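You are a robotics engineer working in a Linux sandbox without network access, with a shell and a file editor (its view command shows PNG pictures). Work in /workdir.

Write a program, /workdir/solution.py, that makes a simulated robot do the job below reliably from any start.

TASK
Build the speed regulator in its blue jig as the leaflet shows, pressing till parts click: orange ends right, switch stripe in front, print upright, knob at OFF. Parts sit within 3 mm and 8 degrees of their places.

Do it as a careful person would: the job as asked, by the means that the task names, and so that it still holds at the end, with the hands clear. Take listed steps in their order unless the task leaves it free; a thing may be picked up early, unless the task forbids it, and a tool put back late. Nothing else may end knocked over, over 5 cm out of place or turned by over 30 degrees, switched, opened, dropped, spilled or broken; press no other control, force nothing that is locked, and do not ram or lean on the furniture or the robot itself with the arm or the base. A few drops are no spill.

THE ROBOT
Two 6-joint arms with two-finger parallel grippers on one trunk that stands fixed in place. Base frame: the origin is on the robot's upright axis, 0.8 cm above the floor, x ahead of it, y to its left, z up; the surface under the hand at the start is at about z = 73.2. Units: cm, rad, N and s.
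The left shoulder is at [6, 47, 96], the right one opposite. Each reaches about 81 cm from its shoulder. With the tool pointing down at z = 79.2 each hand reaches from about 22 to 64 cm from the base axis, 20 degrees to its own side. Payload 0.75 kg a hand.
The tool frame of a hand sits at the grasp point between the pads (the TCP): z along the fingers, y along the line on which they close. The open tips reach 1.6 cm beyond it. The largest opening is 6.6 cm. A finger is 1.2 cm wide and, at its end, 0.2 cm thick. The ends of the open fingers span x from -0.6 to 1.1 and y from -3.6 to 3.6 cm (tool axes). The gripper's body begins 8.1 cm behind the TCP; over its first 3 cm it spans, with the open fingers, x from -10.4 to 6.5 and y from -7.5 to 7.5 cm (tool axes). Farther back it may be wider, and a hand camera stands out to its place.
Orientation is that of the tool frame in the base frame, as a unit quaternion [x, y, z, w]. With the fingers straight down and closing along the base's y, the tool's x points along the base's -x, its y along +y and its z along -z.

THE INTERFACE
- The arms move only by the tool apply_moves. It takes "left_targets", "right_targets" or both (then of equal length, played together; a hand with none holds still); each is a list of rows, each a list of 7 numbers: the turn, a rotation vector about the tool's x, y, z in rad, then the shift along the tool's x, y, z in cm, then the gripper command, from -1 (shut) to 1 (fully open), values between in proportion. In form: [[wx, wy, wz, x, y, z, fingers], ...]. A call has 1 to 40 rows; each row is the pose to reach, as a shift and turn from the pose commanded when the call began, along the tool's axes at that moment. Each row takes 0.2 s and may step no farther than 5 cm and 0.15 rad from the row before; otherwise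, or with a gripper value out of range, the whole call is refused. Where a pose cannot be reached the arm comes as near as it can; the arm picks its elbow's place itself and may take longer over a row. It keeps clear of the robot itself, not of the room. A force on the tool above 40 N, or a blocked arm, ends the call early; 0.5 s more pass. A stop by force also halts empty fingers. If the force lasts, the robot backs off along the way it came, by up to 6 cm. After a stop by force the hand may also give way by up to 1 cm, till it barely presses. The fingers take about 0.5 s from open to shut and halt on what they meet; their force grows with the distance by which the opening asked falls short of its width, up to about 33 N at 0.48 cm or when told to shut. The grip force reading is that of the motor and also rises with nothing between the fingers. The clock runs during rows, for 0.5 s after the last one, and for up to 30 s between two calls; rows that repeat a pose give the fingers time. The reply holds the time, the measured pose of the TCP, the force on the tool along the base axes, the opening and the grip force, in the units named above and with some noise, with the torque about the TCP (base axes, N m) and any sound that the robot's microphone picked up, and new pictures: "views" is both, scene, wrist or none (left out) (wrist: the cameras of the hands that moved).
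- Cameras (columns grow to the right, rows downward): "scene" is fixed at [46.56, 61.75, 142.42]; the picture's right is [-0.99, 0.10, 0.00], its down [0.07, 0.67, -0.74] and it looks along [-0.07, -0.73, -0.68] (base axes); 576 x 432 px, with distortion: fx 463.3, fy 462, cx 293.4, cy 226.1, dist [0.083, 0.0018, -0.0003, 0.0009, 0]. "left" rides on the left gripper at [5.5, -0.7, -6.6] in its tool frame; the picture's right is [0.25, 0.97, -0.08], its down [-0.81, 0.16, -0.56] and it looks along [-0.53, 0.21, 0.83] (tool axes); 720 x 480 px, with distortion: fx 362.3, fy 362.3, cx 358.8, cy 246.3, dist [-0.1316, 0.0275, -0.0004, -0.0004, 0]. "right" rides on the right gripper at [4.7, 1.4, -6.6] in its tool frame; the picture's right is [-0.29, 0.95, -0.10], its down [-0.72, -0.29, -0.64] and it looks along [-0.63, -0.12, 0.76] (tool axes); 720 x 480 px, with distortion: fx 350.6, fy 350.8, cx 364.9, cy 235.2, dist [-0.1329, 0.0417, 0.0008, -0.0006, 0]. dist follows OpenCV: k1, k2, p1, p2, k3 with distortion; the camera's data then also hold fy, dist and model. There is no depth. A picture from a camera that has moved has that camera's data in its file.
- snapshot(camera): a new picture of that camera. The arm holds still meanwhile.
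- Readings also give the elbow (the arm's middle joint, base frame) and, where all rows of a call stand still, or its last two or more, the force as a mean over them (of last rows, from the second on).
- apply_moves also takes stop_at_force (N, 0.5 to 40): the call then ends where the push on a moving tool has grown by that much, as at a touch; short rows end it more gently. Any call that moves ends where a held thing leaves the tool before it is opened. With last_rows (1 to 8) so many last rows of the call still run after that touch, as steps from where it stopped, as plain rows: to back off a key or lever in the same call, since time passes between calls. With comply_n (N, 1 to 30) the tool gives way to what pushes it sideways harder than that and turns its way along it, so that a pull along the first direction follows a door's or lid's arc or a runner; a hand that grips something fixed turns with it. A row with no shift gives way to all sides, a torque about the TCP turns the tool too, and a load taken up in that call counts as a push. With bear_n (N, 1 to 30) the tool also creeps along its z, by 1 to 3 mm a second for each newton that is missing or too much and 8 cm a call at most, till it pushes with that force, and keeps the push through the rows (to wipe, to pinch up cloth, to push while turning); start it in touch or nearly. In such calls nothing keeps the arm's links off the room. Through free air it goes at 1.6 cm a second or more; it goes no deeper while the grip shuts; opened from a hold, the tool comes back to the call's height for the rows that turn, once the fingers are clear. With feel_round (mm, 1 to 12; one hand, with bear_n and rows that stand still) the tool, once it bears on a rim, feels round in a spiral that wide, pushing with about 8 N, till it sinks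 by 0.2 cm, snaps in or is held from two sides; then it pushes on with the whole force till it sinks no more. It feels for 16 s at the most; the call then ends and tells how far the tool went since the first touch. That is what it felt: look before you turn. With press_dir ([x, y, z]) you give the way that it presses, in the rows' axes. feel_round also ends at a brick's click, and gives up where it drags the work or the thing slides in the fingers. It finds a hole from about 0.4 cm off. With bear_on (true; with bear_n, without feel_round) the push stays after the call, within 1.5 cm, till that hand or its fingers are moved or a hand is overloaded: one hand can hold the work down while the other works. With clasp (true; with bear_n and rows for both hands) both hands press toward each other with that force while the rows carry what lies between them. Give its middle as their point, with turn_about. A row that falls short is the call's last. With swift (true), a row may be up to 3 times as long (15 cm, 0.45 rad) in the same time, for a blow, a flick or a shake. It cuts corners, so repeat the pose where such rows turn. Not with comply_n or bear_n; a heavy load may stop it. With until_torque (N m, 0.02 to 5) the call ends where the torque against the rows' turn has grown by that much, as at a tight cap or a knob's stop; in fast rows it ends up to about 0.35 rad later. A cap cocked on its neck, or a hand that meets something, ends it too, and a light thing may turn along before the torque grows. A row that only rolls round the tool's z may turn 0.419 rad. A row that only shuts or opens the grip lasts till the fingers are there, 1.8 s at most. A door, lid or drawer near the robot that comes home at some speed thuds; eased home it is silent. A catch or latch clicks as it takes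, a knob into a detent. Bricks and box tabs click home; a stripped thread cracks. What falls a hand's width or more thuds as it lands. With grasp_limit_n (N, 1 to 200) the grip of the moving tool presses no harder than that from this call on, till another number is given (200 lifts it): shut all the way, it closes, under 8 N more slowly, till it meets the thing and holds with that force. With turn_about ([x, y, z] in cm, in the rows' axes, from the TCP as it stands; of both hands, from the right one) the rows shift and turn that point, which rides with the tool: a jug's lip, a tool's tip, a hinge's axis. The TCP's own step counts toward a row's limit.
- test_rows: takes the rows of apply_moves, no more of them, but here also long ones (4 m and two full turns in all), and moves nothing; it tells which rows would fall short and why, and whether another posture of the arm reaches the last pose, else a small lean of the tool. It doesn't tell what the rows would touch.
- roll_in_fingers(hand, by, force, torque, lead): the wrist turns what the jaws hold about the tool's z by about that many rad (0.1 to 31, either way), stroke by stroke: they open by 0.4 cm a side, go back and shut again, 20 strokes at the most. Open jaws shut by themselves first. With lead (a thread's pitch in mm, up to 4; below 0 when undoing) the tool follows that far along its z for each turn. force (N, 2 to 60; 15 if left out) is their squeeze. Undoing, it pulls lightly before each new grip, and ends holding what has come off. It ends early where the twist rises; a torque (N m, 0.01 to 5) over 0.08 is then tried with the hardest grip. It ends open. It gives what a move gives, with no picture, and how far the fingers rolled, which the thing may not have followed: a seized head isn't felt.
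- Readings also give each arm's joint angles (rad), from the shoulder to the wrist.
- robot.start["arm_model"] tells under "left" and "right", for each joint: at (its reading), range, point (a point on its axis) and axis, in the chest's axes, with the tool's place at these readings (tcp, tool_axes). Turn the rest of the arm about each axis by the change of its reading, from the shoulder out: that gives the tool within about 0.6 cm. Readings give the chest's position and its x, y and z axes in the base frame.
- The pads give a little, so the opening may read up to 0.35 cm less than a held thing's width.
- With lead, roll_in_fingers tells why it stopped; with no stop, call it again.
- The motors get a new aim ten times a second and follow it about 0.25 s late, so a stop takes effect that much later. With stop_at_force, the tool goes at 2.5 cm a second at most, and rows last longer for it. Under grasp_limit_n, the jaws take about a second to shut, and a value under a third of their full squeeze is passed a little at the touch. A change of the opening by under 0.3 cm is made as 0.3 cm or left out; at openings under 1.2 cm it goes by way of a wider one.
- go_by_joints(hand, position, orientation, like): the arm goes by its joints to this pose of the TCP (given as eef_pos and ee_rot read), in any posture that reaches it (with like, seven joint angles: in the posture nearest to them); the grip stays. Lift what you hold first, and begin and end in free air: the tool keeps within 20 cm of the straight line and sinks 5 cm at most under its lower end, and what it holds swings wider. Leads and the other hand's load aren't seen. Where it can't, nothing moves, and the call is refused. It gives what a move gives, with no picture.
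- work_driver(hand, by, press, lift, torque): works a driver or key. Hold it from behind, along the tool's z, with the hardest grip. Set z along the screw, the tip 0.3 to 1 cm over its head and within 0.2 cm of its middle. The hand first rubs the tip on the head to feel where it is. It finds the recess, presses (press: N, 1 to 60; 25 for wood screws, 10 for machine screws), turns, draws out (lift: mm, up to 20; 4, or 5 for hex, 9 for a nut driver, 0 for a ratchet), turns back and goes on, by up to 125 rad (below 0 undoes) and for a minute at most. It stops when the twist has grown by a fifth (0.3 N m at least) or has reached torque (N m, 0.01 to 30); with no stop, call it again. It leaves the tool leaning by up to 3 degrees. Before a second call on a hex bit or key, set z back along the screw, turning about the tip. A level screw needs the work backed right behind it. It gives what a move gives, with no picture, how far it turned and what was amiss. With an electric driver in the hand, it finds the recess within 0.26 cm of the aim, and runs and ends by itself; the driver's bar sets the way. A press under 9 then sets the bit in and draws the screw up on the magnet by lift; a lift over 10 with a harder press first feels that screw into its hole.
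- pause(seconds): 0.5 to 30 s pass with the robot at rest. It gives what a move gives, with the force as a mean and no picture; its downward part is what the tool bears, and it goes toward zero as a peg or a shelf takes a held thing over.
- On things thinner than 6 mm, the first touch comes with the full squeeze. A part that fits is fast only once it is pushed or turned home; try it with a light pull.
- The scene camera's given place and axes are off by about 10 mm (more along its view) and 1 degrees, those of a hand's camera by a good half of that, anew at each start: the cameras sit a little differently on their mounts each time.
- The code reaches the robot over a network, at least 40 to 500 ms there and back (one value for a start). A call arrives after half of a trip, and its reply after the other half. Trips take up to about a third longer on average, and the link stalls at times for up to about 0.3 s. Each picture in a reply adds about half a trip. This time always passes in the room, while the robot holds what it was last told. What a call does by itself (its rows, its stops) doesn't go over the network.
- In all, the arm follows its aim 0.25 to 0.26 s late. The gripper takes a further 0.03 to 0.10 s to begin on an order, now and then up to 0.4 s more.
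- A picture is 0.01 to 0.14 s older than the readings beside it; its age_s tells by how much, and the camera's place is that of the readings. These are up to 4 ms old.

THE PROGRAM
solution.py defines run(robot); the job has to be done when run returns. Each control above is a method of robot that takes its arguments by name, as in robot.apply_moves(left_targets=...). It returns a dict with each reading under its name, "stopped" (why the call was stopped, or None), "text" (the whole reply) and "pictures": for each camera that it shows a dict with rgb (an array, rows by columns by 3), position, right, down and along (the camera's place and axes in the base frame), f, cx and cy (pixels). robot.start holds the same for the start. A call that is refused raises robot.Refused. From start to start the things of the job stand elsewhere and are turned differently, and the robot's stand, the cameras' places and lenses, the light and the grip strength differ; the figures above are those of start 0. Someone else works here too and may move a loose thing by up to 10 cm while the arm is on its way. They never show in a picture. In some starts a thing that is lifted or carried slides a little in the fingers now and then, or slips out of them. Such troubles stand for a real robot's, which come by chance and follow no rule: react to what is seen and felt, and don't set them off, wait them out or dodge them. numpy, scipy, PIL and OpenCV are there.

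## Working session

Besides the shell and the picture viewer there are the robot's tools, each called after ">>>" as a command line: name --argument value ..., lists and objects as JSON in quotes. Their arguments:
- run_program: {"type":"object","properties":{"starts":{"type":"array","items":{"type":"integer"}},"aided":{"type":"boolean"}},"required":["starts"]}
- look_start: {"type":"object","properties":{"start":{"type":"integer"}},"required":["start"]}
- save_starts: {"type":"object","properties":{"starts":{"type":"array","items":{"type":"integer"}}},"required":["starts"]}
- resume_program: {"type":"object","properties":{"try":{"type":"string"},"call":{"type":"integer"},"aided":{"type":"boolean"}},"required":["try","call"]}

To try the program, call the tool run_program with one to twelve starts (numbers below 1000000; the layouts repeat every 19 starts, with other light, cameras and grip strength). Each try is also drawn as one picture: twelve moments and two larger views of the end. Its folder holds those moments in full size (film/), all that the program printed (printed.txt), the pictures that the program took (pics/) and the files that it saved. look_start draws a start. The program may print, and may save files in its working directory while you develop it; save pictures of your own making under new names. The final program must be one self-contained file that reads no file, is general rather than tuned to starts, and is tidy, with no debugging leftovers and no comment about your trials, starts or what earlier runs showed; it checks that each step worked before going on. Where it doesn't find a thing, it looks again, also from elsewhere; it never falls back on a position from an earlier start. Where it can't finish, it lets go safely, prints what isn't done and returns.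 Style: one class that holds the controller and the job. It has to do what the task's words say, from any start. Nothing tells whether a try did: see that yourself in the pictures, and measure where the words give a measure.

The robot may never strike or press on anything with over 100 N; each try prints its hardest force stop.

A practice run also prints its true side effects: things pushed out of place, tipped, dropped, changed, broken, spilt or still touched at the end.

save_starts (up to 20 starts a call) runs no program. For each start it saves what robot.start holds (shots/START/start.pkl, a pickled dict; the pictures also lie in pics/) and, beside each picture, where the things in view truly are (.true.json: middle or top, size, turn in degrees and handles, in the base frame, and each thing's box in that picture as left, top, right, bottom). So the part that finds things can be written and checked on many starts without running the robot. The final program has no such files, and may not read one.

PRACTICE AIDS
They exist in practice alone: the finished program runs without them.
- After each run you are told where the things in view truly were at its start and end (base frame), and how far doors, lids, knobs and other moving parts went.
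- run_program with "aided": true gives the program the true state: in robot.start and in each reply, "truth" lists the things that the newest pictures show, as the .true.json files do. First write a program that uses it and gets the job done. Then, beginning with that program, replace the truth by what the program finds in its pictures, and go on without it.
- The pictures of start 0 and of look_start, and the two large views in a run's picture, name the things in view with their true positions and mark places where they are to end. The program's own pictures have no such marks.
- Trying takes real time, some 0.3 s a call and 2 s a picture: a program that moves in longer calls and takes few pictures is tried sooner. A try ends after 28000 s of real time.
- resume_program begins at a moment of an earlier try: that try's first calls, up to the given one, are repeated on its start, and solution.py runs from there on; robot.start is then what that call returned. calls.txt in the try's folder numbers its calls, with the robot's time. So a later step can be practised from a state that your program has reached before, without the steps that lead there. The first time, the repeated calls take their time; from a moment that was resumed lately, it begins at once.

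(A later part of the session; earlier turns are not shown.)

```bash
cd /workdir && cat src/r_job.py src/z_run.py src/g_plan.py
```

```text
    # ------------------------------------------------------------ the job

    def inspect(self, arm, part):
        """Measures a loose part from above it; True if it lies as the map had it."""
        before = self.where(part)
        view, found = self.look(arm, part)
        if not found:
            self.lose(part)
            self.find(part, [view])
            return False
        self.read_markings(view, part, part.fit.T)
        self.ground(part)
        change = to_six(inv(before) @ self.where(part))
        part.sure = norm(change[:2]) < 0.15
        return norm(change[:3]) < 0.15 and norm(change[3:]) < 1

    def take(self, part, plan):
        """Picks a part up; False if it is not where it was or does not come along."""
        arm, hold = plan.arm, plan.hold

        def above(rise):
            return slide(z=rise) @ levelled(self.where(part)) @ hold.before

        back = slide(*5 * unit(arm.mount[:3, 3] - TIP))
        if not (self.travel(arm, above(3) @ back, OPEN) and self.inspect(arm, part)):
            return False
        self.follow(arm, self.line(arm, arm.q, above(2.3), 1.0), hold.width + TAKING_GAP + 1)
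        if not self.inspect(arm, part):
            return False
        if not self.descend(arm, above(0.4), TIP, 0.13, hold.width + plan.gap):
            self.rise(arm, 3)
            return False
        self.nudge(arm, (0, 0, carry(above(0), TIP)[2] - carry(self.tool(arm), TIP)[2]))
        miss = to_six(inv(above(0) @ PAD) @ self.tool(arm) @ PAD) * (0, 1, 0, 1, 0, 1)
        self.grip(arm, 0)
        if not -0.4 < arm.width - hold.width < 0.2:
            self.grip(arm, hold.width + plan.gap)
            self.rise(arm, 3)
            return False
        part.in_hand, part.width, part.gripped = PAD @ inv(hold.T @ PAD @ to_pose(miss)), hold.width, None
        part.sure, part.prints = tilt_of(self.where(part)) < 0.3, []
        part.frame, part.state, part.holder, arm.held = None, "held", arm, part
        view = self.picture(arm)
        self.track_load(view)
        part.gripped = Record(view=view, in_hand=part.in_hand)
        self.rise(arm, 1.5)
        return self.holding(arm)

    def holding(self, arm):
        """Whether a part is still between the fingers; if it has slipped out, it counts as lost."""
        if arm.held and arm.width < 0.08:
            self.lose(arm.held)
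            arm.held = None
            self.rise(arm, 3)
        return bool(arm.held)

    def bring(self, arm, seat):
        """Brings the held part to just above where it meets the guides of a seat on its base.

        False if it slides or slips on the way, or if something is in the way."""
        part = arm.held

        def target():
            return self.where(self.things[part.base]) @ seat

        def above(rise):
            return slide(z=part.entry + rise) @ target() @ inv(part.in_hand)

        if norm(self.off_seat(part)[3:]) > 3 and not self.travel(arm, above(1.8)):
            return False
        tolerance = 0.055 if part.small else 0.07
        for attempt in range(6):
            if not (self.holding(arm) and self.look(arm, part)[1]):
                return False
            miss = to_six(inv(target()) @ self.where(part))
            if attempt and norm(miss[3:5]) < tolerance * (1.2 + attempt / 3) and norm(miss[:3]) < 0.04:
                return True
            if not self.descend(arm, above(0.35), part.in_hand[:3, 3], tolerance):
                break
        return False

    def let_go(self, arm, gap, W):
        """Opens the fingers and draws them up off the part, which is then taken to lie at W."""
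        part = arm.held
        self.relax(arm)
        self.grip(arm, part.width + gap)
        arm.held = None
        part.frame, part.state = self.frame(None, W, (0.04,) * 3 + (0.12,) * 3), "loose"
        part.last_seen, part.false_finds = W[:2, 3], []
        self.rise(arm, part.height + 0.5)

    def put_down(self, arm, stop):
        """Sets the held part on the table, at stop if that works, else at another free place."""
        part = arm.held

        def above(rise):
            return slide(z=rise) @ stop @ inv(part.in_hand)

        def height():
            return lowest(part, self.where(part)) - self.level()

        for attempt in range(3):
            arrived = self.travel(arm, above(2))
            for _ in range(4):
                if not self.holding(arm):
                    return
                self.look(arm, part)
                if not arrived or (height() < 1.3 and norm(to_six(inv(stop) @ self.where(part))[:3]) < 0.1):
                    break
                arrived = self.descend(arm, above(0.8), TIP, 0.4)
            if arrived:
                self.lower(arm, height() + 0.3)
                if height() < 0.9:
                    break
            stop = self.spare_place(arm, stop)
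        if self.holding(arm):
            W = levelled(self.where(part), 0.4)
            self.let_go(arm, TAKING_GAP, slide(z=self.level() - lowest(part, W)) @ W)

    def fit(self, arm, seat):
        """Lowers the held part into its seat, feeling about if it stands on a rim, and presses it home.

        If that fails, the part goes back to the table for a new look and a new hold."""
        part = arm.held
        for attempt, (x, y) in enumerate(FEELING):
            brought = self.bring(arm, slide(x, y) @ seat)
            if brought:
                self.insert(arm, firmly=attempt > 0 or not part.small)
            if not self.holding(arm):
                return
            if part.clicked or (brought and self.in_place(part)):
                self.let_go(arm, LEAVING_GAP, self.where(part))
                self.check(arm, part)
                return
            if not brought:
                break
            self.relax(arm)
            arm.setbacks.append(self.tool(arm))
            self.rise(arm, 1.5)
        else:
            part.sure = False
        self.set_aside(arm)

    def insert(self, arm, firmly):
        """Lowers the held part till it stops, urges it past the rim if told so, and presses it once it has sunk in."""
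        part = arm.held
        self.lower(arm, self.off_seat(part)[5] + 0.2)
        if self.holding(arm) and (part.name != "knob" or self.track_load(self.picture(arm))):
            if firmly and norm(self.off_seat(part)[3:5]) < 0.2:
                self.press(arm, PAD[:3, 3], 15)
            if part.clicks and self.off_seat(part)[5] < SUNK:
                self.press(arm, PAD[:3, 3], 31)

    def set_aside(self, arm):
        if self.holding(arm):
            self.put_down(arm, self.spare_place(arm, levelled(self.where(arm.held), 1)))

    def check(self, arm, part):
        """Looks where a part is that the fingers have just left."""
        self.follow(arm, self.line(arm, arm.q, self.tool(arm) @ slide(z=-3)), OPEN)
        if self.look(arm, part)[1] is False and not part.clicked:
            self.lose(part)

    def press_home(self, part):
        """Presses a part that sits in its place with the fingertips till it clicks."""
        push = self.push_for(part)
        if not push:
            return
        arm, base = push.arm, self.things[part.base]

        def above(rise):
            return slide(z=rise) @ self.where(base) @ part.seat @ push.hold.T

        self.travel(arm, above(part.height - part.push + 2), OPEN)
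        self.look(arm, part)
        self.grip(arm, part.straddle)
        if self.descend(arm, above(0.7), push.hold.point, 0.08):
            self.lower(arm, 0.8)
            self.press(arm, push.hold.point, 38)
            self.relax(arm)
        self.rise(arm, part.height - part.push + 1)
        self.check(arm, part)

    def in_place(self, part):
        off = self.off_seat(part)
        return part.clicked or (norm(off[:2]) < 0.12 and abs(off[2]) < 0.08 and norm(off[3:5]) < 0.25 and off[5] < SUNK)

    def move_on(self, part):
        """Takes a loose part to its seat, or to a stop on the way there."""
        plan = self.plan(part, TAKING_GAP) or self.plan(part, TIGHT_GAP)
        if not plan:
            raise RuntimeError(f"no hand can get at the {part.name}")
        T = self.where(part) @ plan.hold.before
        if not self.take(part, plan):
            plan.arm.setbacks.append(T)
        elif plan.stop is None:
            self.fit(plan.arm, plan.seat)
        else:
            self.put_down(plan.arm, plan.stop)

    def assemble(self, part):
        """Does whatever is next for a part till it sits in its place and, if it is one that clicks, has clicked."""
        self.work, urges = part, [self.press_home, self.press_home, self.move_on, self.press_home] * part.clicks
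        for _ in range(30):
            if part.state == "lost":
                self.hunt(part)
            elif not (part.sure or part.clicked):
                self.examine(part)
            elif not self.in_place(part):
                self.move_on(part)
            elif urges and not part.clicked:
                urges.pop(0)(part)
            else:
                part.state = "fitted"
                self.settle()
                for arm in self.arms:
                    arm.setbacks = []
                return
        raise RuntimeError(f"the {part.name} does not go into its place")

    def withdraw(self):
        """Puts down whatever is still held and takes both hands clear of the work."""
        for arm, step in itertools.product(self.arms, (self.set_aside, self.park)):
            try:
                step(arm)
            except (Exception, self.robot.Refused) as trouble:
                print(f"The {arm.name} hand could not withdraw as planned: {trouble}")

    def build(self):
        try:
            self.survey()
            if self.jig.state == "lost":
                self.hunt(self.jig)
            for part in self.parts:
                self.assemble(part)
        except (Exception, self.robot.Refused) as trouble:
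            print(f"Cannot go on: {trouble}")
        self.withdraw()
        missing = [f"the {part.name} is not fitted" if part.state != "fitted" else f"the {part.name} did not click"
                   for part in self.parts if part.state != "fitted" or part.clicks != part.clicked]
        print("Not done: " + "; ".join(missing) if missing else "The speed regulator is built.")


def run(robot):
    RegulatorBuilder(robot).build()
# ---------------------------------------------------------------- holds and clearances

def hand_points(opening, camera):
    """Points on the hand in the tool frame, and the room that each needs."""
    points = []
    for side, z in itertools.product(SIDES, (1.6, 1.25, 0.9, 0.5, 0, -0.6, -1.3, -2.1, -3)):
        a, b, c, d = np.array(finger_section(side, opening, z))
        points += [*np.linspace(a, d, 4), *np.linspace(b, c, 4)]
    bulk = [(x, side * (opening / 2 + y), -3.5) for x in (-1.8, 0, 1.8) for side in SIDES for y in (2.5, 4)]
    bulk += itertools.product(np.linspace(-10.4, 6.5, 8), np.linspace(-7.5, 7.5, 7), [-8.1])
    bulk += itertools.product((-11, 0, 7), (-7.5, 0, 7.5), [-14])
    bulk += [camera + step for step in itertools.product((-1, 1.5), (-1.5, 1.5), (-2, 0.5))]
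    return np.array(points + bulk), np.repeat([0.0, 0.7], [len(points), len(bulk)])


def distances(points, obstacles, level):
    """How far points are from the table and from obstacles (shape, pose), up to 3 cm."""
    gap = np.minimum(points[..., 2] - level, 3.0)
    for form, W in obstacles:
        local = carry(inv(W), points)
        near = ((local > form.corners.min(0) - 3) & (local < form.corners.max(0) + 3)).all(-1)
        beyond = np.float32(local[near]) @ np.float32(form.planes[:, :3].T) - np.float32(form.planes[:, 3])
        gap[near] = np.minimum(gap[near], np.maximum.reduceat(beyond, form.face_at[:-1], axis=1).min(1))
    return gap


def carry_all(poses, points):
    return np.swapaxes(poses[..., :3, :3] @ points.T + poses[..., :3, 3:], -1, -2)


def clear_of_stand(poses):
    """Whether, at these tool poses, the gripper's body keeps off the foot of the robot's stand."""
    body = carry_all(poses, np.array([(-10.4, 0, -8), (5, 0, -7.5)]))
    return ((body[..., 0] > 22.7) | (body[..., 2] > 85)).all(-1) & (poses[..., 0, 3] > 26.5)


def holds(part, W):
    """The ways to take a part that lies at W: the tool's pose in the part's frame before and after gripping."""
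    found = []
    for hold, side in itertools.product(part.grips, SIDES):
        across, middle = side * W[:3, :3] @ hold.axis, carry(W, hold.middle)
        if abs(across[2]) > 0.35:
            continue
        down = unit(across * across[2] - UP)
        depth = hold.middle[2] - hold.floor if upright(W) else middle[2] - lowest(part, W) - 0.15
        tilted = slide(*middle) @ pose(np.cross(across, down) * hold.tilt) @ slide(*-middle)
        for lean in np.radians(np.arange(-52, 53, 4)):
            along = pose(across * lean)[:3, :3] @ down
            tip = middle + 0.4 * (along - np.cos(lean) * down) + down * min(0.5, depth - 0.5 * abs(np.sin(lean)))
            T = np.eye(4)
            T[:3, :3] = np.column_stack([np.cross(across, along), across, along])
            T[:3, 3] = tip - T[:3, :3] @ TIP
            found.append(Record(before=inv(W) @ tilted @ T, T=inv(W) @ T, width=hold.width, cost=hold.cost))
    return found


def levelled(W, limit=0.06):
    """W with one of its axes set upright, if that takes a turn of less than limit."""
    axis = W[:3, np.abs(W[2, :3]).argmax()]
    turn = np.cross(axis * np.sign(axis[2]), UP)
    angle = np.arcsin(norm(turn))
    return slide(*W[:3, 3]) @ pose(unit(turn) * angle * (angle < limit)) @ slide(*-W[:3, 3]) @ W


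def upright(W):
    return W[2, 2] > 0.8


def as_laid(part, W):
    """The part as it lies at W, set down at the origin with its x, or if toppled its foot, toward +x."""
    heading = yaw_of(W) if upright(W) else np.arctan2(-W[1, 2], -W[0, 2])
    return resting(part.form, W, -heading, np.zeros(3))


def lowest(part, W):
    return carry(W, part.form.corners)[:, 2].min()
```

```bash
cd /workdir && cat src/a_geom.py src/b_solid.py src/c_parts.py src/e_arm.py
```

```text
import itertools
from types import SimpleNamespace as Record

import cv2
import numpy as np
from scipy.spatial.transform import Rotation

# ---------------------------------------------------------------- poses (4 x 4, cm)

UP = np.array([0.0, 0.0, 1.0])


def pose(turn=(0, 0, 0), shift=(0, 0, 0)):
    T = np.eye(4)
    T[:3, :3] = cv2.Rodrigues(np.array(turn, float))[0]
    T[:3, 3] = shift
    return T


def slide(x=0.0, y=0.0, z=0.0):
    return pose(shift=(x, y, z))


def spin(x=0.0, y=0.0, z=0.0):
    return pose(turn=(x, y, z))


def inv(T):
    U = np.eye(4)
    U[:3, :3] = T[:3, :3].T
    U[:3, 3] = -U[:3, :3] @ T[:3, 3]
    return U


def to_pose(six):
    return pose(six[:3], six[3:6])


def to_six(T):
    return np.concatenate([cv2.Rodrigues(T[:3, :3])[0][:, 0], T[:3, 3]])


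def carry(T, points):
    return np.asarray(points, float) @ T[:3, :3].T + T[:3, 3]


def norm(v):
    return np.sqrt(np.sum(np.square(v), axis=-1))


def unit(v):
    return v / np.maximum(norm(v), 1e-12)[..., None]


def yaw_of(T):
    return np.arctan2(T[1, 0] - T[0, 1], T[0, 0] + T[1, 1])


def tilt_of(T):
    return np.arccos(np.clip(T[2, 2], -1, 1))


def adjoint(T):
    """Maps a small motion in the frame T to the same motion in T's parent frame."""
    A = np.zeros((6, 6))
    A[:3, :3] = A[3:, 3:] = T[:3, :3]
    x, y, z = T[:3, 3]
    A[3:, :3] = np.array([[0, -z, y], [z, 0, -x], [-y, x, 0]]) @ T[:3, :3]
    return A


def certainty(turn, shift):
    """Information matrix of a pose known to these standard deviations (rad, cm)."""
    return np.diag(np.concatenate([np.ones(3) * turn, np.ones(3) * shift]) ** -2.0)


# ---------------------------------------------------------------- solids

def loft(rings, colour, rounding=0.0, lines="all"):
    """Convex solid through rings of corners; lines tells which edges to look for: all, rim or none."""
    rings = np.array(rings, float)
    m, n = rings.shape[:2]
    corners = rings.reshape(-1, 3)
    faces = [list(range(n)), list(range((m - 1) * n, m * n))]
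    edges = []
    for j, i in itertools.product(range(m), range(n)):
        a, b = j * n + i, j * n + (i + 1) % n
        edges.append((a, b, 2 + a - n if j else 0, 2 + a if j < m - 1 else 1))
        if j < m - 1:
            faces.append([a, b, b + n, a + n])
            edges.append((b, b + n, 2 + a, 2 + b))
    planes = []
    for face in faces:
        p = corners[face]
        normal = unit(np.cross(p, np.roll(p, -1, 0)).sum(0))
        normal *= np.sign(normal @ (p.mean(0) - corners.mean(0)))
        planes.append([*normal, normal @ p.mean(0)])
    return Record(corners=corners, edges=np.array(edges), planes=np.array(planes),
                  colour=colour, rounding=rounding, lines=lines)


def ring(x, y, half_x, half_y, z):
    return [(x + i * half_x, y + j * half_y, z) for i, j in ((-1, -1), (1, -1), (1, 1), (-1, 1))]


def block(x, y, half_x, half_y, low, high, colour, bevel=(0, 0, 0), **style):
    """A box; bevel cuts (x, y) off its top on the side that the sign names, down to that depth."""
    cut_x, cut_y, depth = bevel
    rings = [ring(x, y, half_x, half_y, low), ring(x, y, half_x, half_y, high - depth)]
    if depth:
        rings.append(ring(x - cut_x / 2, y - cut_y / 2, half_x - abs(cut_x) / 2, half_y - abs(cut_y) / 2, high))
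    return loft(rings, colour, **style)


def drum(x, y, profile, colour, sides=24, **style):
    a = np.arange(sides) * 2 * np.pi / sides
    return loft([np.stack([x + r * np.cos(a), y + r * np.sin(a), 0 * a + z], 1) for r, z in profile],
                colour, **style)


def shape(solids):
    """Joins solids into one rigid shape with common corner, face and edge tables."""
    corner_at = np.cumsum([0] + [len(s.corners) for s in solids])
    face_at = np.cumsum([0] + [len(s.planes) for s in solids])
    lined = [k for k, s in enumerate(solids) if s.lines != "none"]
    return Record(
        solids=solids, corner_at=corner_at, face_at=face_at,
        corners=np.vstack([s.corners for s in solids]),
        planes=np.vstack([s.planes for s in solids]),
        colours=np.vstack([np.tile(s.colour, (len(s.planes), 1)) for s in solids]).astype(float),
        edges=np.vstack([solids[k].edges + np.repeat([corner_at[k], face_at[k]], 2) for k in lined]),
        creases=np.concatenate([np.full(len(solids[k].edges), solids[k].lines == "all") for k in lined]),
        rounding=np.concatenate([np.full(len(solids[k].edges), solids[k].rounding) for k in lined]))


# ---------------------------------------------------------------- the jig, the parts and the hand
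# A part's frame: x toward the orange end, y toward the far side, z up from its foot.

TABLE, DARK, WHITE, GREY = (113, 157, 146), (66, 70, 74), (212, 213, 215), (128, 139, 146)
ORANGE, YELLOW, RED, BLUE = (215, 125, 68), (219, 196, 72), (188, 84, 88), (66, 110, 181)
JIG_BLUE, GREEN, BRASS, STEEL = (80, 127, 178), (68, 116, 82), (152, 137, 76), (172, 190, 182)
IVORY, BLACK = (248, 249, 238), (45, 45, 45)
SIDES = (-1, 1)
ALONG, ACROSS = 0.0, np.pi / 2
RACK_HEIGHT = 1.2                       # a flat part may lie on a rack
TIP = np.array([0.32, 0.0, 1.6])        # middle of the fingers' ends in the tool frame


def mark(x, y, half_x, half_y, z, colour, lines="none"):
    return block(x, y, half_x, half_y, z, z + 0.02, colour, lines=lines)


def finger_section(side, opening, z):
    k = (TIP[2] - z) / 4
    front, back = 0.82 + 0.8 * k, -0.187 - 1.422 * k
    inner, outer = side * (opening / 2 + 0.01 + 0.389 * k), side * (opening / 2 + 0.17 + 1.747 * k)
    return [(front, inner, z), (front, outer, z), (back, outer, z), (back, inner, z)]


def fingers(opening):
    blades = [loft([finger_section(s, opening, z) for z in (-6, TIP[2])], BLACK, lines="rim") for s in SIDES]
    roots = [block(0, s * (opening / 2 + 3.6), 1.8, 1.9, -7, -3, BLACK, lines="none") for s in SIDES]
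    return shape(blades + roots)


def jig_solids():
    solids = [block(0, 0, 8, 4.6, 0, 1, JIG_BLUE, rounding=0.2), mark(7, 0, 0.6, 1.2, 1, ORANGE, "all")]
    for i in SIDES:
        solids.append(block(5.555 * i, 0, 0.305, 2, 1, 1.7, WHITE, (-0.15 * i, 0, 0.23)))
        for j in SIDES:
            solids.append(block(4 * i, 3.155 * j, 0.8, 0.305, 1, 1.7, WHITE, (0, -0.15 * j, 0.23)))
            solids.append(drum(7.1 * i, 3.6 * j, [(0.45, 1), (0.45, 1.25)], STEEL, 6, lines="none"))
    return solids


def backplate_solids():
    solids = [block(0, 0, 5.2, 2.8, 0, 0.55, DARK, lines="rim"), mark(5.05, 0, 0.13, 1.6, 1.02, ORANGE, "all")]
    for i in SIDES:
        solids.append(block(4.89 * i, 0, 0.31, 2.8, 0.55, 1.02, DARK))
        solids.append(block(0, 2.54 * i, 4.58, 0.26, 0.55, 1.02, DARK))
        solids.append(block(4.72 * i, 0, 0.143, 1.6, 1.02, 1.55, ORANGE if i > 0 else DARK, (0.135 * i, 0, 0.27)))
        solids += [block(3.41 * i, 2.375 * j, 0.7, 0.097, 1.02, 1.55, DARK, (0, 0.12 * j, 0.27)) for j in SIDES]
    return solids + [drum(x, 1.73, [(0.195, 0.55), (0.195, 1.14), (0.1, 1.26)], WHITE, 12, lines="rim")
                     for x in (-3, 1.2)]


def board_solids():
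    solids = [block(0, 0, 4.45, 2.15, 0, 0.2, GREEN), block(3.8, 0, 0.5, 1.1, 0.2, 1.79, ORANGE, rounding=0.08)]
    solids += [drum(x, 1.725, [(0.26, 0.2), (0.26, 0.202)], DARK, 12) for x in (-3, 1.2)]
    for i in SIDES:
        solids.append(drum(3.8, 0.55 * i, [(0.3, 1.79), (0.3, 1.9)], STEEL, 6, lines="none"))
        for x, half, colour in ((-3.7, 0.39, YELLOW), (-2.3, 0.49, RED), (0, 1.04, WHITE), (2.2, 0.59, BLUE)):
            solids.append(block(x + i * (half + 0.085), 0, 0.085, 1.21, 0.2, 0.6, colour, (-0.075 * i, 0, 0.145)))
            solids.append(block(x, 1.125 * i, half, 0.085, 0.2, 0.6, colour, (0, -0.075 * i, 0.145)))
    return solids


def capacitor_solids(half, height, colour, ink):
    return [block(0, 0, half, 1, 0, height, colour, rounding=0.07), mark(0, 0, 0.6 * half, 0.42, height, ink)]


def switch_solids():
    return [block(0, 0, 1, 1, 0, 1.62, GREY, rounding=0.13), mark(0, -0.775, 0.7, 0.19, 1.62, WHITE, "all"),
            drum(0, 0, [(0.5, 1.62), (0.5, 2.19)], BRASS, 16),
            drum(0, 0, [(0.295, 2.19), (0.295, 3.9), (0.21, 4)], STEEL, 16, lines="rim")]


def cover_solids():
    ink = (190, 190, 185)
    digits = [mark(x, y, 0.2, 0.28, 2.38, ink) for x, y in ((-1.5, 1.5), (0, 2.13), (1.5, 1.5), (2.13, 0))]
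    words = [mark(-2.55, 0, 0.7, 0.22, 2.38, (212, 185, 180)), mark(-3.6, -1.95, 1.07, 0.17, 2.38, ink),
             mark(3.8, -1.95, 0.75, 0.28, 2.38, ink)]
    return [block(0, 0, 5.2, 2.8, 0, 2.38, IVORY), drum(0, 0, [(0.6, 2.38), (0.6, 2.385)], DARK, 20), *digits, *words]


def knob_solids():
    return [drum(0, 0, [(1.4, 0), (1.4, 1.6), (1.3, 1.7)], DARK, 48), mark(-0.785, 0, 0.595, 0.148, 1.7, WHITE, "all")]


def rack(length):
    """The rack for a flat part of this length, with room for either lying a little off the other."""
    posts = [block(i * (length / 2 + 1.1), 0, 1, 2, 0, RACK_HEIGHT - 0.05, GREY) for i in SIDES]
    return shape([block(0, 0, length / 2, 1.3, 0, 0.4, GREY), *posts])


def grip(heading, width, height, floor, x=0.0, tilt=0.0, cost=0.0):
    """A way to hold a part: heading of the closing line, middle of the hold, lowest place for a finger.

    With a tilt of the closing line the hand reaches farther, and the part rights itself between the pads."""
    return Record(axis=spin(z=heading)[:3, 0], width=width, middle=np.array([x, 0.0, height]), floor=floor,
                  tilt=tilt, cost=cost)


def kind(name, solids, turns=2, sides=(), rolls=(), either_way=False, clicks=True, **fitting):
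    """A kind of thing; turns tells in how many headings its outline is the same.

    It may topple onto sides, each with its span of headings. After rolls (quarter turns about its x)
    it looks much the same but for the print on its top.
    A part goes on the thing named base, with its foot at seat. Coming from above it meets the guides
    when it is entry above that. Fingertips, parted by straddle, press it home at the height push."""
    form = shape(solids)
    size = np.ptp(solids[0].corners, axis=0)
    small = size.max() < 4
    return Record(name=name, form=form, turns=turns, either_way=either_way, clicks=clicks, size=size, small=small,
                  height=form.corners[:, 2].max(), radius=norm(form.corners[:, :2]).max(), racked=not clicks,
                  faces=[(np.eye(4), 2 * np.pi / (turns if small else 1)), *sides],
                  rolls=[slide(z=size[2] / 2) @ spin(x=k * np.pi / 2) @ slide(z=size[2 - k % 2] / 2 - size[2])
                         for k in rolls], **fitting)


def capacitor(name, half, height, x, colour, ink):
    return kind(name + " capacitor", capacitor_solids(half, height, colour, ink), either_way=True,
                sides=[(spin(y=np.pi / 2), np.pi), (spin(x=np.pi / 2), np.pi)], rolls=(0, 2, 1, 3),
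                base="board", seat=slide(x, 0, 0.2), entry=0.4, push=height, straddle=0,
                grips=[grip(ACROSS, 2.0, 0.65 * height, 0.58), grip(ALONG, 2 * half, height - 0.3, height - 0.8)])


# The leaflet leans back from its foot line, which is its x axis.
LEAFLET = shape([loft([ring(0, 9.7, 21, 9.7, 0), ring(0, 13.6, 21, 0.3, 26.5)], WHITE, lines="rim")])
JIG = kind("jig", jig_solids(), base=None)
PARTS = [
    kind("backplate", backplate_solids(), clicks=False, base="jig", seat=slide(z=1), entry=0.7, push=0.55, straddle=0,
         grips=[*(grip(ACROSS, 5.6, 0.6, 0.2, x, cost=abs(x) / 2) for x in (0, -1.7, 1.7, -3.6, 3.6)),
                *(grip(ALONG, 0.62, 0.85, 0.52, 4.89 * i, cost=3) for i in SIDES)]),
    kind("board", board_solids(), clicks=False, base="backplate", seat=slide(z=0.68), entry=0.87, push=0.2, straddle=0,
         grips=[grip(ACROSS, 2.2, 1.1, 0.6, 3.8), grip(ALONG, 1.0, 1.3, 0.8, 3.8, cost=0.5),
                *(grip(ACROSS, 2.42, 0.45, 0.22, x, cost=3 - x / 4) for x in (0, -2.3, -3.7))]),
    capacitor("yellow", 0.35, 1.5, -3.7, YELLOW, (185, 165, 62)),
    capacitor("red", 0.45, 1.7, -2.3, RED, (203, 128, 130)),
    capacitor("blue", 0.55, 1.9, 2.2, BLUE, (112, 142, 196)),
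    kind("switch", switch_solids(), turns=4, sides=[(spin(y=np.pi / 2), 2 * np.pi), (spin(y=1.85), 2 * np.pi)],
         base="board", seat=slide(z=0.2), entry=0.4, push=1.64, straddle=1.3,
         grips=[grip(ACROSS, 2.0, 1.05, 0.6), grip(ALONG, 2.0, 1.05, 0.6)]),
    kind("cover", cover_solids(), base="backplate", seat=slide(z=1.02), entry=0.55, push=2.4, straddle=2,
         grips=[grip(ACROSS, 5.6, 1.4, 0.7 + abs(tilt), x, tilt, abs(x) / 2 + 15 * abs(tilt))
                for x in (0, -2, 2, -3.6, 3.6) for tilt in (0, -0.12, 0.12, -0.24, 0.24)]),
    kind("knob", knob_solids(), turns=36, sides=[(spin(y=np.pi / 2), np.pi)], rolls=(0, 2),
         base="switch", seat=slide(z=2.8), entry=1.2, push=1.72, straddle=1.3,
         grips=[grip(k * np.pi / 12, 2.8, 0.95, 0.35) for k in range(12)]),
]


# ---------------------------------------------------------------- arm geometry

JOINTS = [0, 1, 3, 4, 5, 6]             # the readings list a seventh joint that is fixed
LINK_MASSES = np.array([0.0, 0.79, 0.32, 0.41, 0.12, 0.6])
STIFFNESS = np.array([160, 265, 380, 50, 100, 50.0])            # N m / rad
FRICTION = np.array([2.5, 6.8, 7.5, 3.5, 4.5, 4.0]) / 1000      # rad
LOAD_FRICTION = np.array([0, 1.8, 0, 0, 0, 0]) / 1000           # rad / N m
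DROOP = np.array([0, 2.2, 1.0, 0, 8.0, 0]) / 1000               # rad / N m


def arm_geometry(start, hand):
    model = start["arm_model"][hand]
    points = np.array(model["point"]) + (0, 0, round(start["chest position"][2], 1))
    low, high = np.array(model["range"])[JOINTS].T
    return Record(shoulder=points[1], side=np.sign(model["axis"][0][2]), low=low, high=high,
                  upper=np.hypot(30, 6), crook=np.arctan2(6, 30), fore=30.0,
                  hand=norm(np.subtract(model["tcp"], model["point"][5])))


def forward(geo, q):
    """The tool's pose, and a point on and the direction of each joint's axis."""
    s = geo.side
    links = (geo.shoulder, (0, 0, 0), (0, 0, geo.upper), (geo.fore, 0, 0), (0, 0, 0), (0, 0, 0))
    turns = (s * q[0], q[1] + geo.crook, q[2] - geo.crook - np.pi / 2, s * q[3], q[4], s * q[5])
    R, at = np.eye(3), np.zeros(3)
    points, axes = np.zeros((6, 3)), np.zeros((6, 3))
    for j, (k, sign) in enumerate(((2, s), (1, 1), (1, 1), (0, s), (1, 1), (0, s))):
        points[j] = at = at + R @ links[j]
        axes[j] = sign * R[:, k]
        u, v, c, d = (k + 1) % 3, (k + 2) % 3, np.cos(turns[j]), np.sin(turns[j])
        R[:, u], R[:, v] = c * R[:, u] + d * R[:, v], c * R[:, v] - d * R[:, u]
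    T = np.eye(4)
    T[:3] = np.column_stack([-R[:, 2], R[:, 1], R[:, 0], at + geo.hand * R[:, 0]])
    return T, points, axes


def backward(geo, T):
    """Joint angles for one tool pose or a stack of them (elbow up, wrist bent down)."""
    s = geo.side
    x, y, z = (T[..., :3, k] for k in range(3))
    wrist = T[..., :3, 3] - geo.hand * z - geo.shoulder
    d = np.clip(norm(wrist), 5, geo.upper + geo.fore)
    heading = np.arctan2(wrist[..., 1], wrist[..., 0])
    slant = np.arctan2(norm(wrist[..., :2]), wrist[..., 2])
    upper = slant - np.arccos(np.clip((geo.upper ** 2 + d * d - geo.fore ** 2) / (2 * geo.upper * d), -1, 1))
    fore = slant + np.arccos(np.clip((geo.fore ** 2 + d * d - geo.upper ** 2) / (2 * geo.fore * d), -1, 1))
    e1 = np.stack([np.sin(fore) * np.cos(heading), np.sin(fore) * np.sin(heading), np.cos(fore)], -1)
    e2 = np.stack([-np.sin(heading), np.cos(heading), 0 * heading], -1)
    e3 = np.cross(e1, e2)
    return np.stack([s * heading, upper - geo.crook, fore - upper + geo.crook,
                     s * np.arctan2((z * e2).sum(-1), -(z * e3).sum(-1)),
                     np.arccos(np.clip((z * e1).sum(-1), -1, 1)),
                     s * np.arctan2((y * e1).sum(-1), -(x * e1).sum(-1))], -1)


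def weight_torques(T, points, axes):
    """Torque (N m) that the arm's own weight puts on each joint."""
    centres = np.array([points[0], 0.33 * points[1] + 0.67 * points[2], 0.65 * points[2] + 0.35 * points[3],
                        0.17 * points[2] + 0.83 * points[3], *carry(T, [(0, 0, -15.3), (-1, 0, -9)])])
    moments = np.cumsum((LINK_MASSES[:, None] * centres)[::-1], 0)[::-1]
    moments -= np.cumsum(LINK_MASSES[::-1])[::-1, None] * points
    return -0.0981 * (axes[:, 0] * moments[:, 1] - axes[:, 1] * moments[:, 0])


def read_joints(geo, reply, hand):
    """Joint angles, sharpened beyond their rounding by the readings of the tool and the elbow."""
    q = np.array(reply[hand + "_joint angles"])[JOINTS]
    T, points, axes = forward(geo, q)
    turn = Rotation.from_quat(reply[hand + "_ee_rot"]) * Rotation.from_matrix(T[:3, :3].T)
    elbow = np.cross(axes, points[2] - points).T * (1, 1, 0, 0, 0, 0)
    A = np.vstack([np.eye(6) / 1e-3, np.cross(axes, T[:3, 3] - points).T / 0.005, elbow / 0.012, axes.T / 7e-4])
    b = np.concatenate([np.zeros(6), (reply[hand + "_eef_pos"] - T[:3, 3]) / 0.005,
                        (reply[hand + "_elbow"] - points[2]) / 0.012, turn.as_rotvec() / 7e-4])
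    return q + np.linalg.lstsq(A, b, rcond=None)[0]


def trailing(geo, q, way):
    """By how much each joint's aim has to lead it, from its weight and its friction, when it goes that way."""
    torques = weight_torques(*forward(geo, q))
    return way * (FRICTION + LOAD_FRICTION * np.abs(torques)) - DROOP * torques


def joint_room(geo, q):
    """The least distance (rad) of the joints from their stops and from a straight elbow or wrist."""
    low = np.maximum(geo.low, (-9, -9, 0.35, -2, 0.2, -9))
    high = np.minimum(geo.high, (9, 9, 2.6, 2, 2.1, 9))
    return np.minimum(q - low, high - q).min(-1) - 0.02


def joint_steps(geo, start, end):
    """Joint angles up to end, in steps that a row may take."""
    for count in itertools.count(1):
        steps = [start + (end - start) * k / count for k in range(count + 1)]
        poses = [forward(geo, q)[0] for q in steps]
        changes = np.array([to_six(inv(a) @ b) for a, b in zip(poses, poses[1:])])
        if norm(changes[:, :3]).max() < 0.14 and norm(changes[:, 3:]).max() < 4.5:
            return steps[1:]
```

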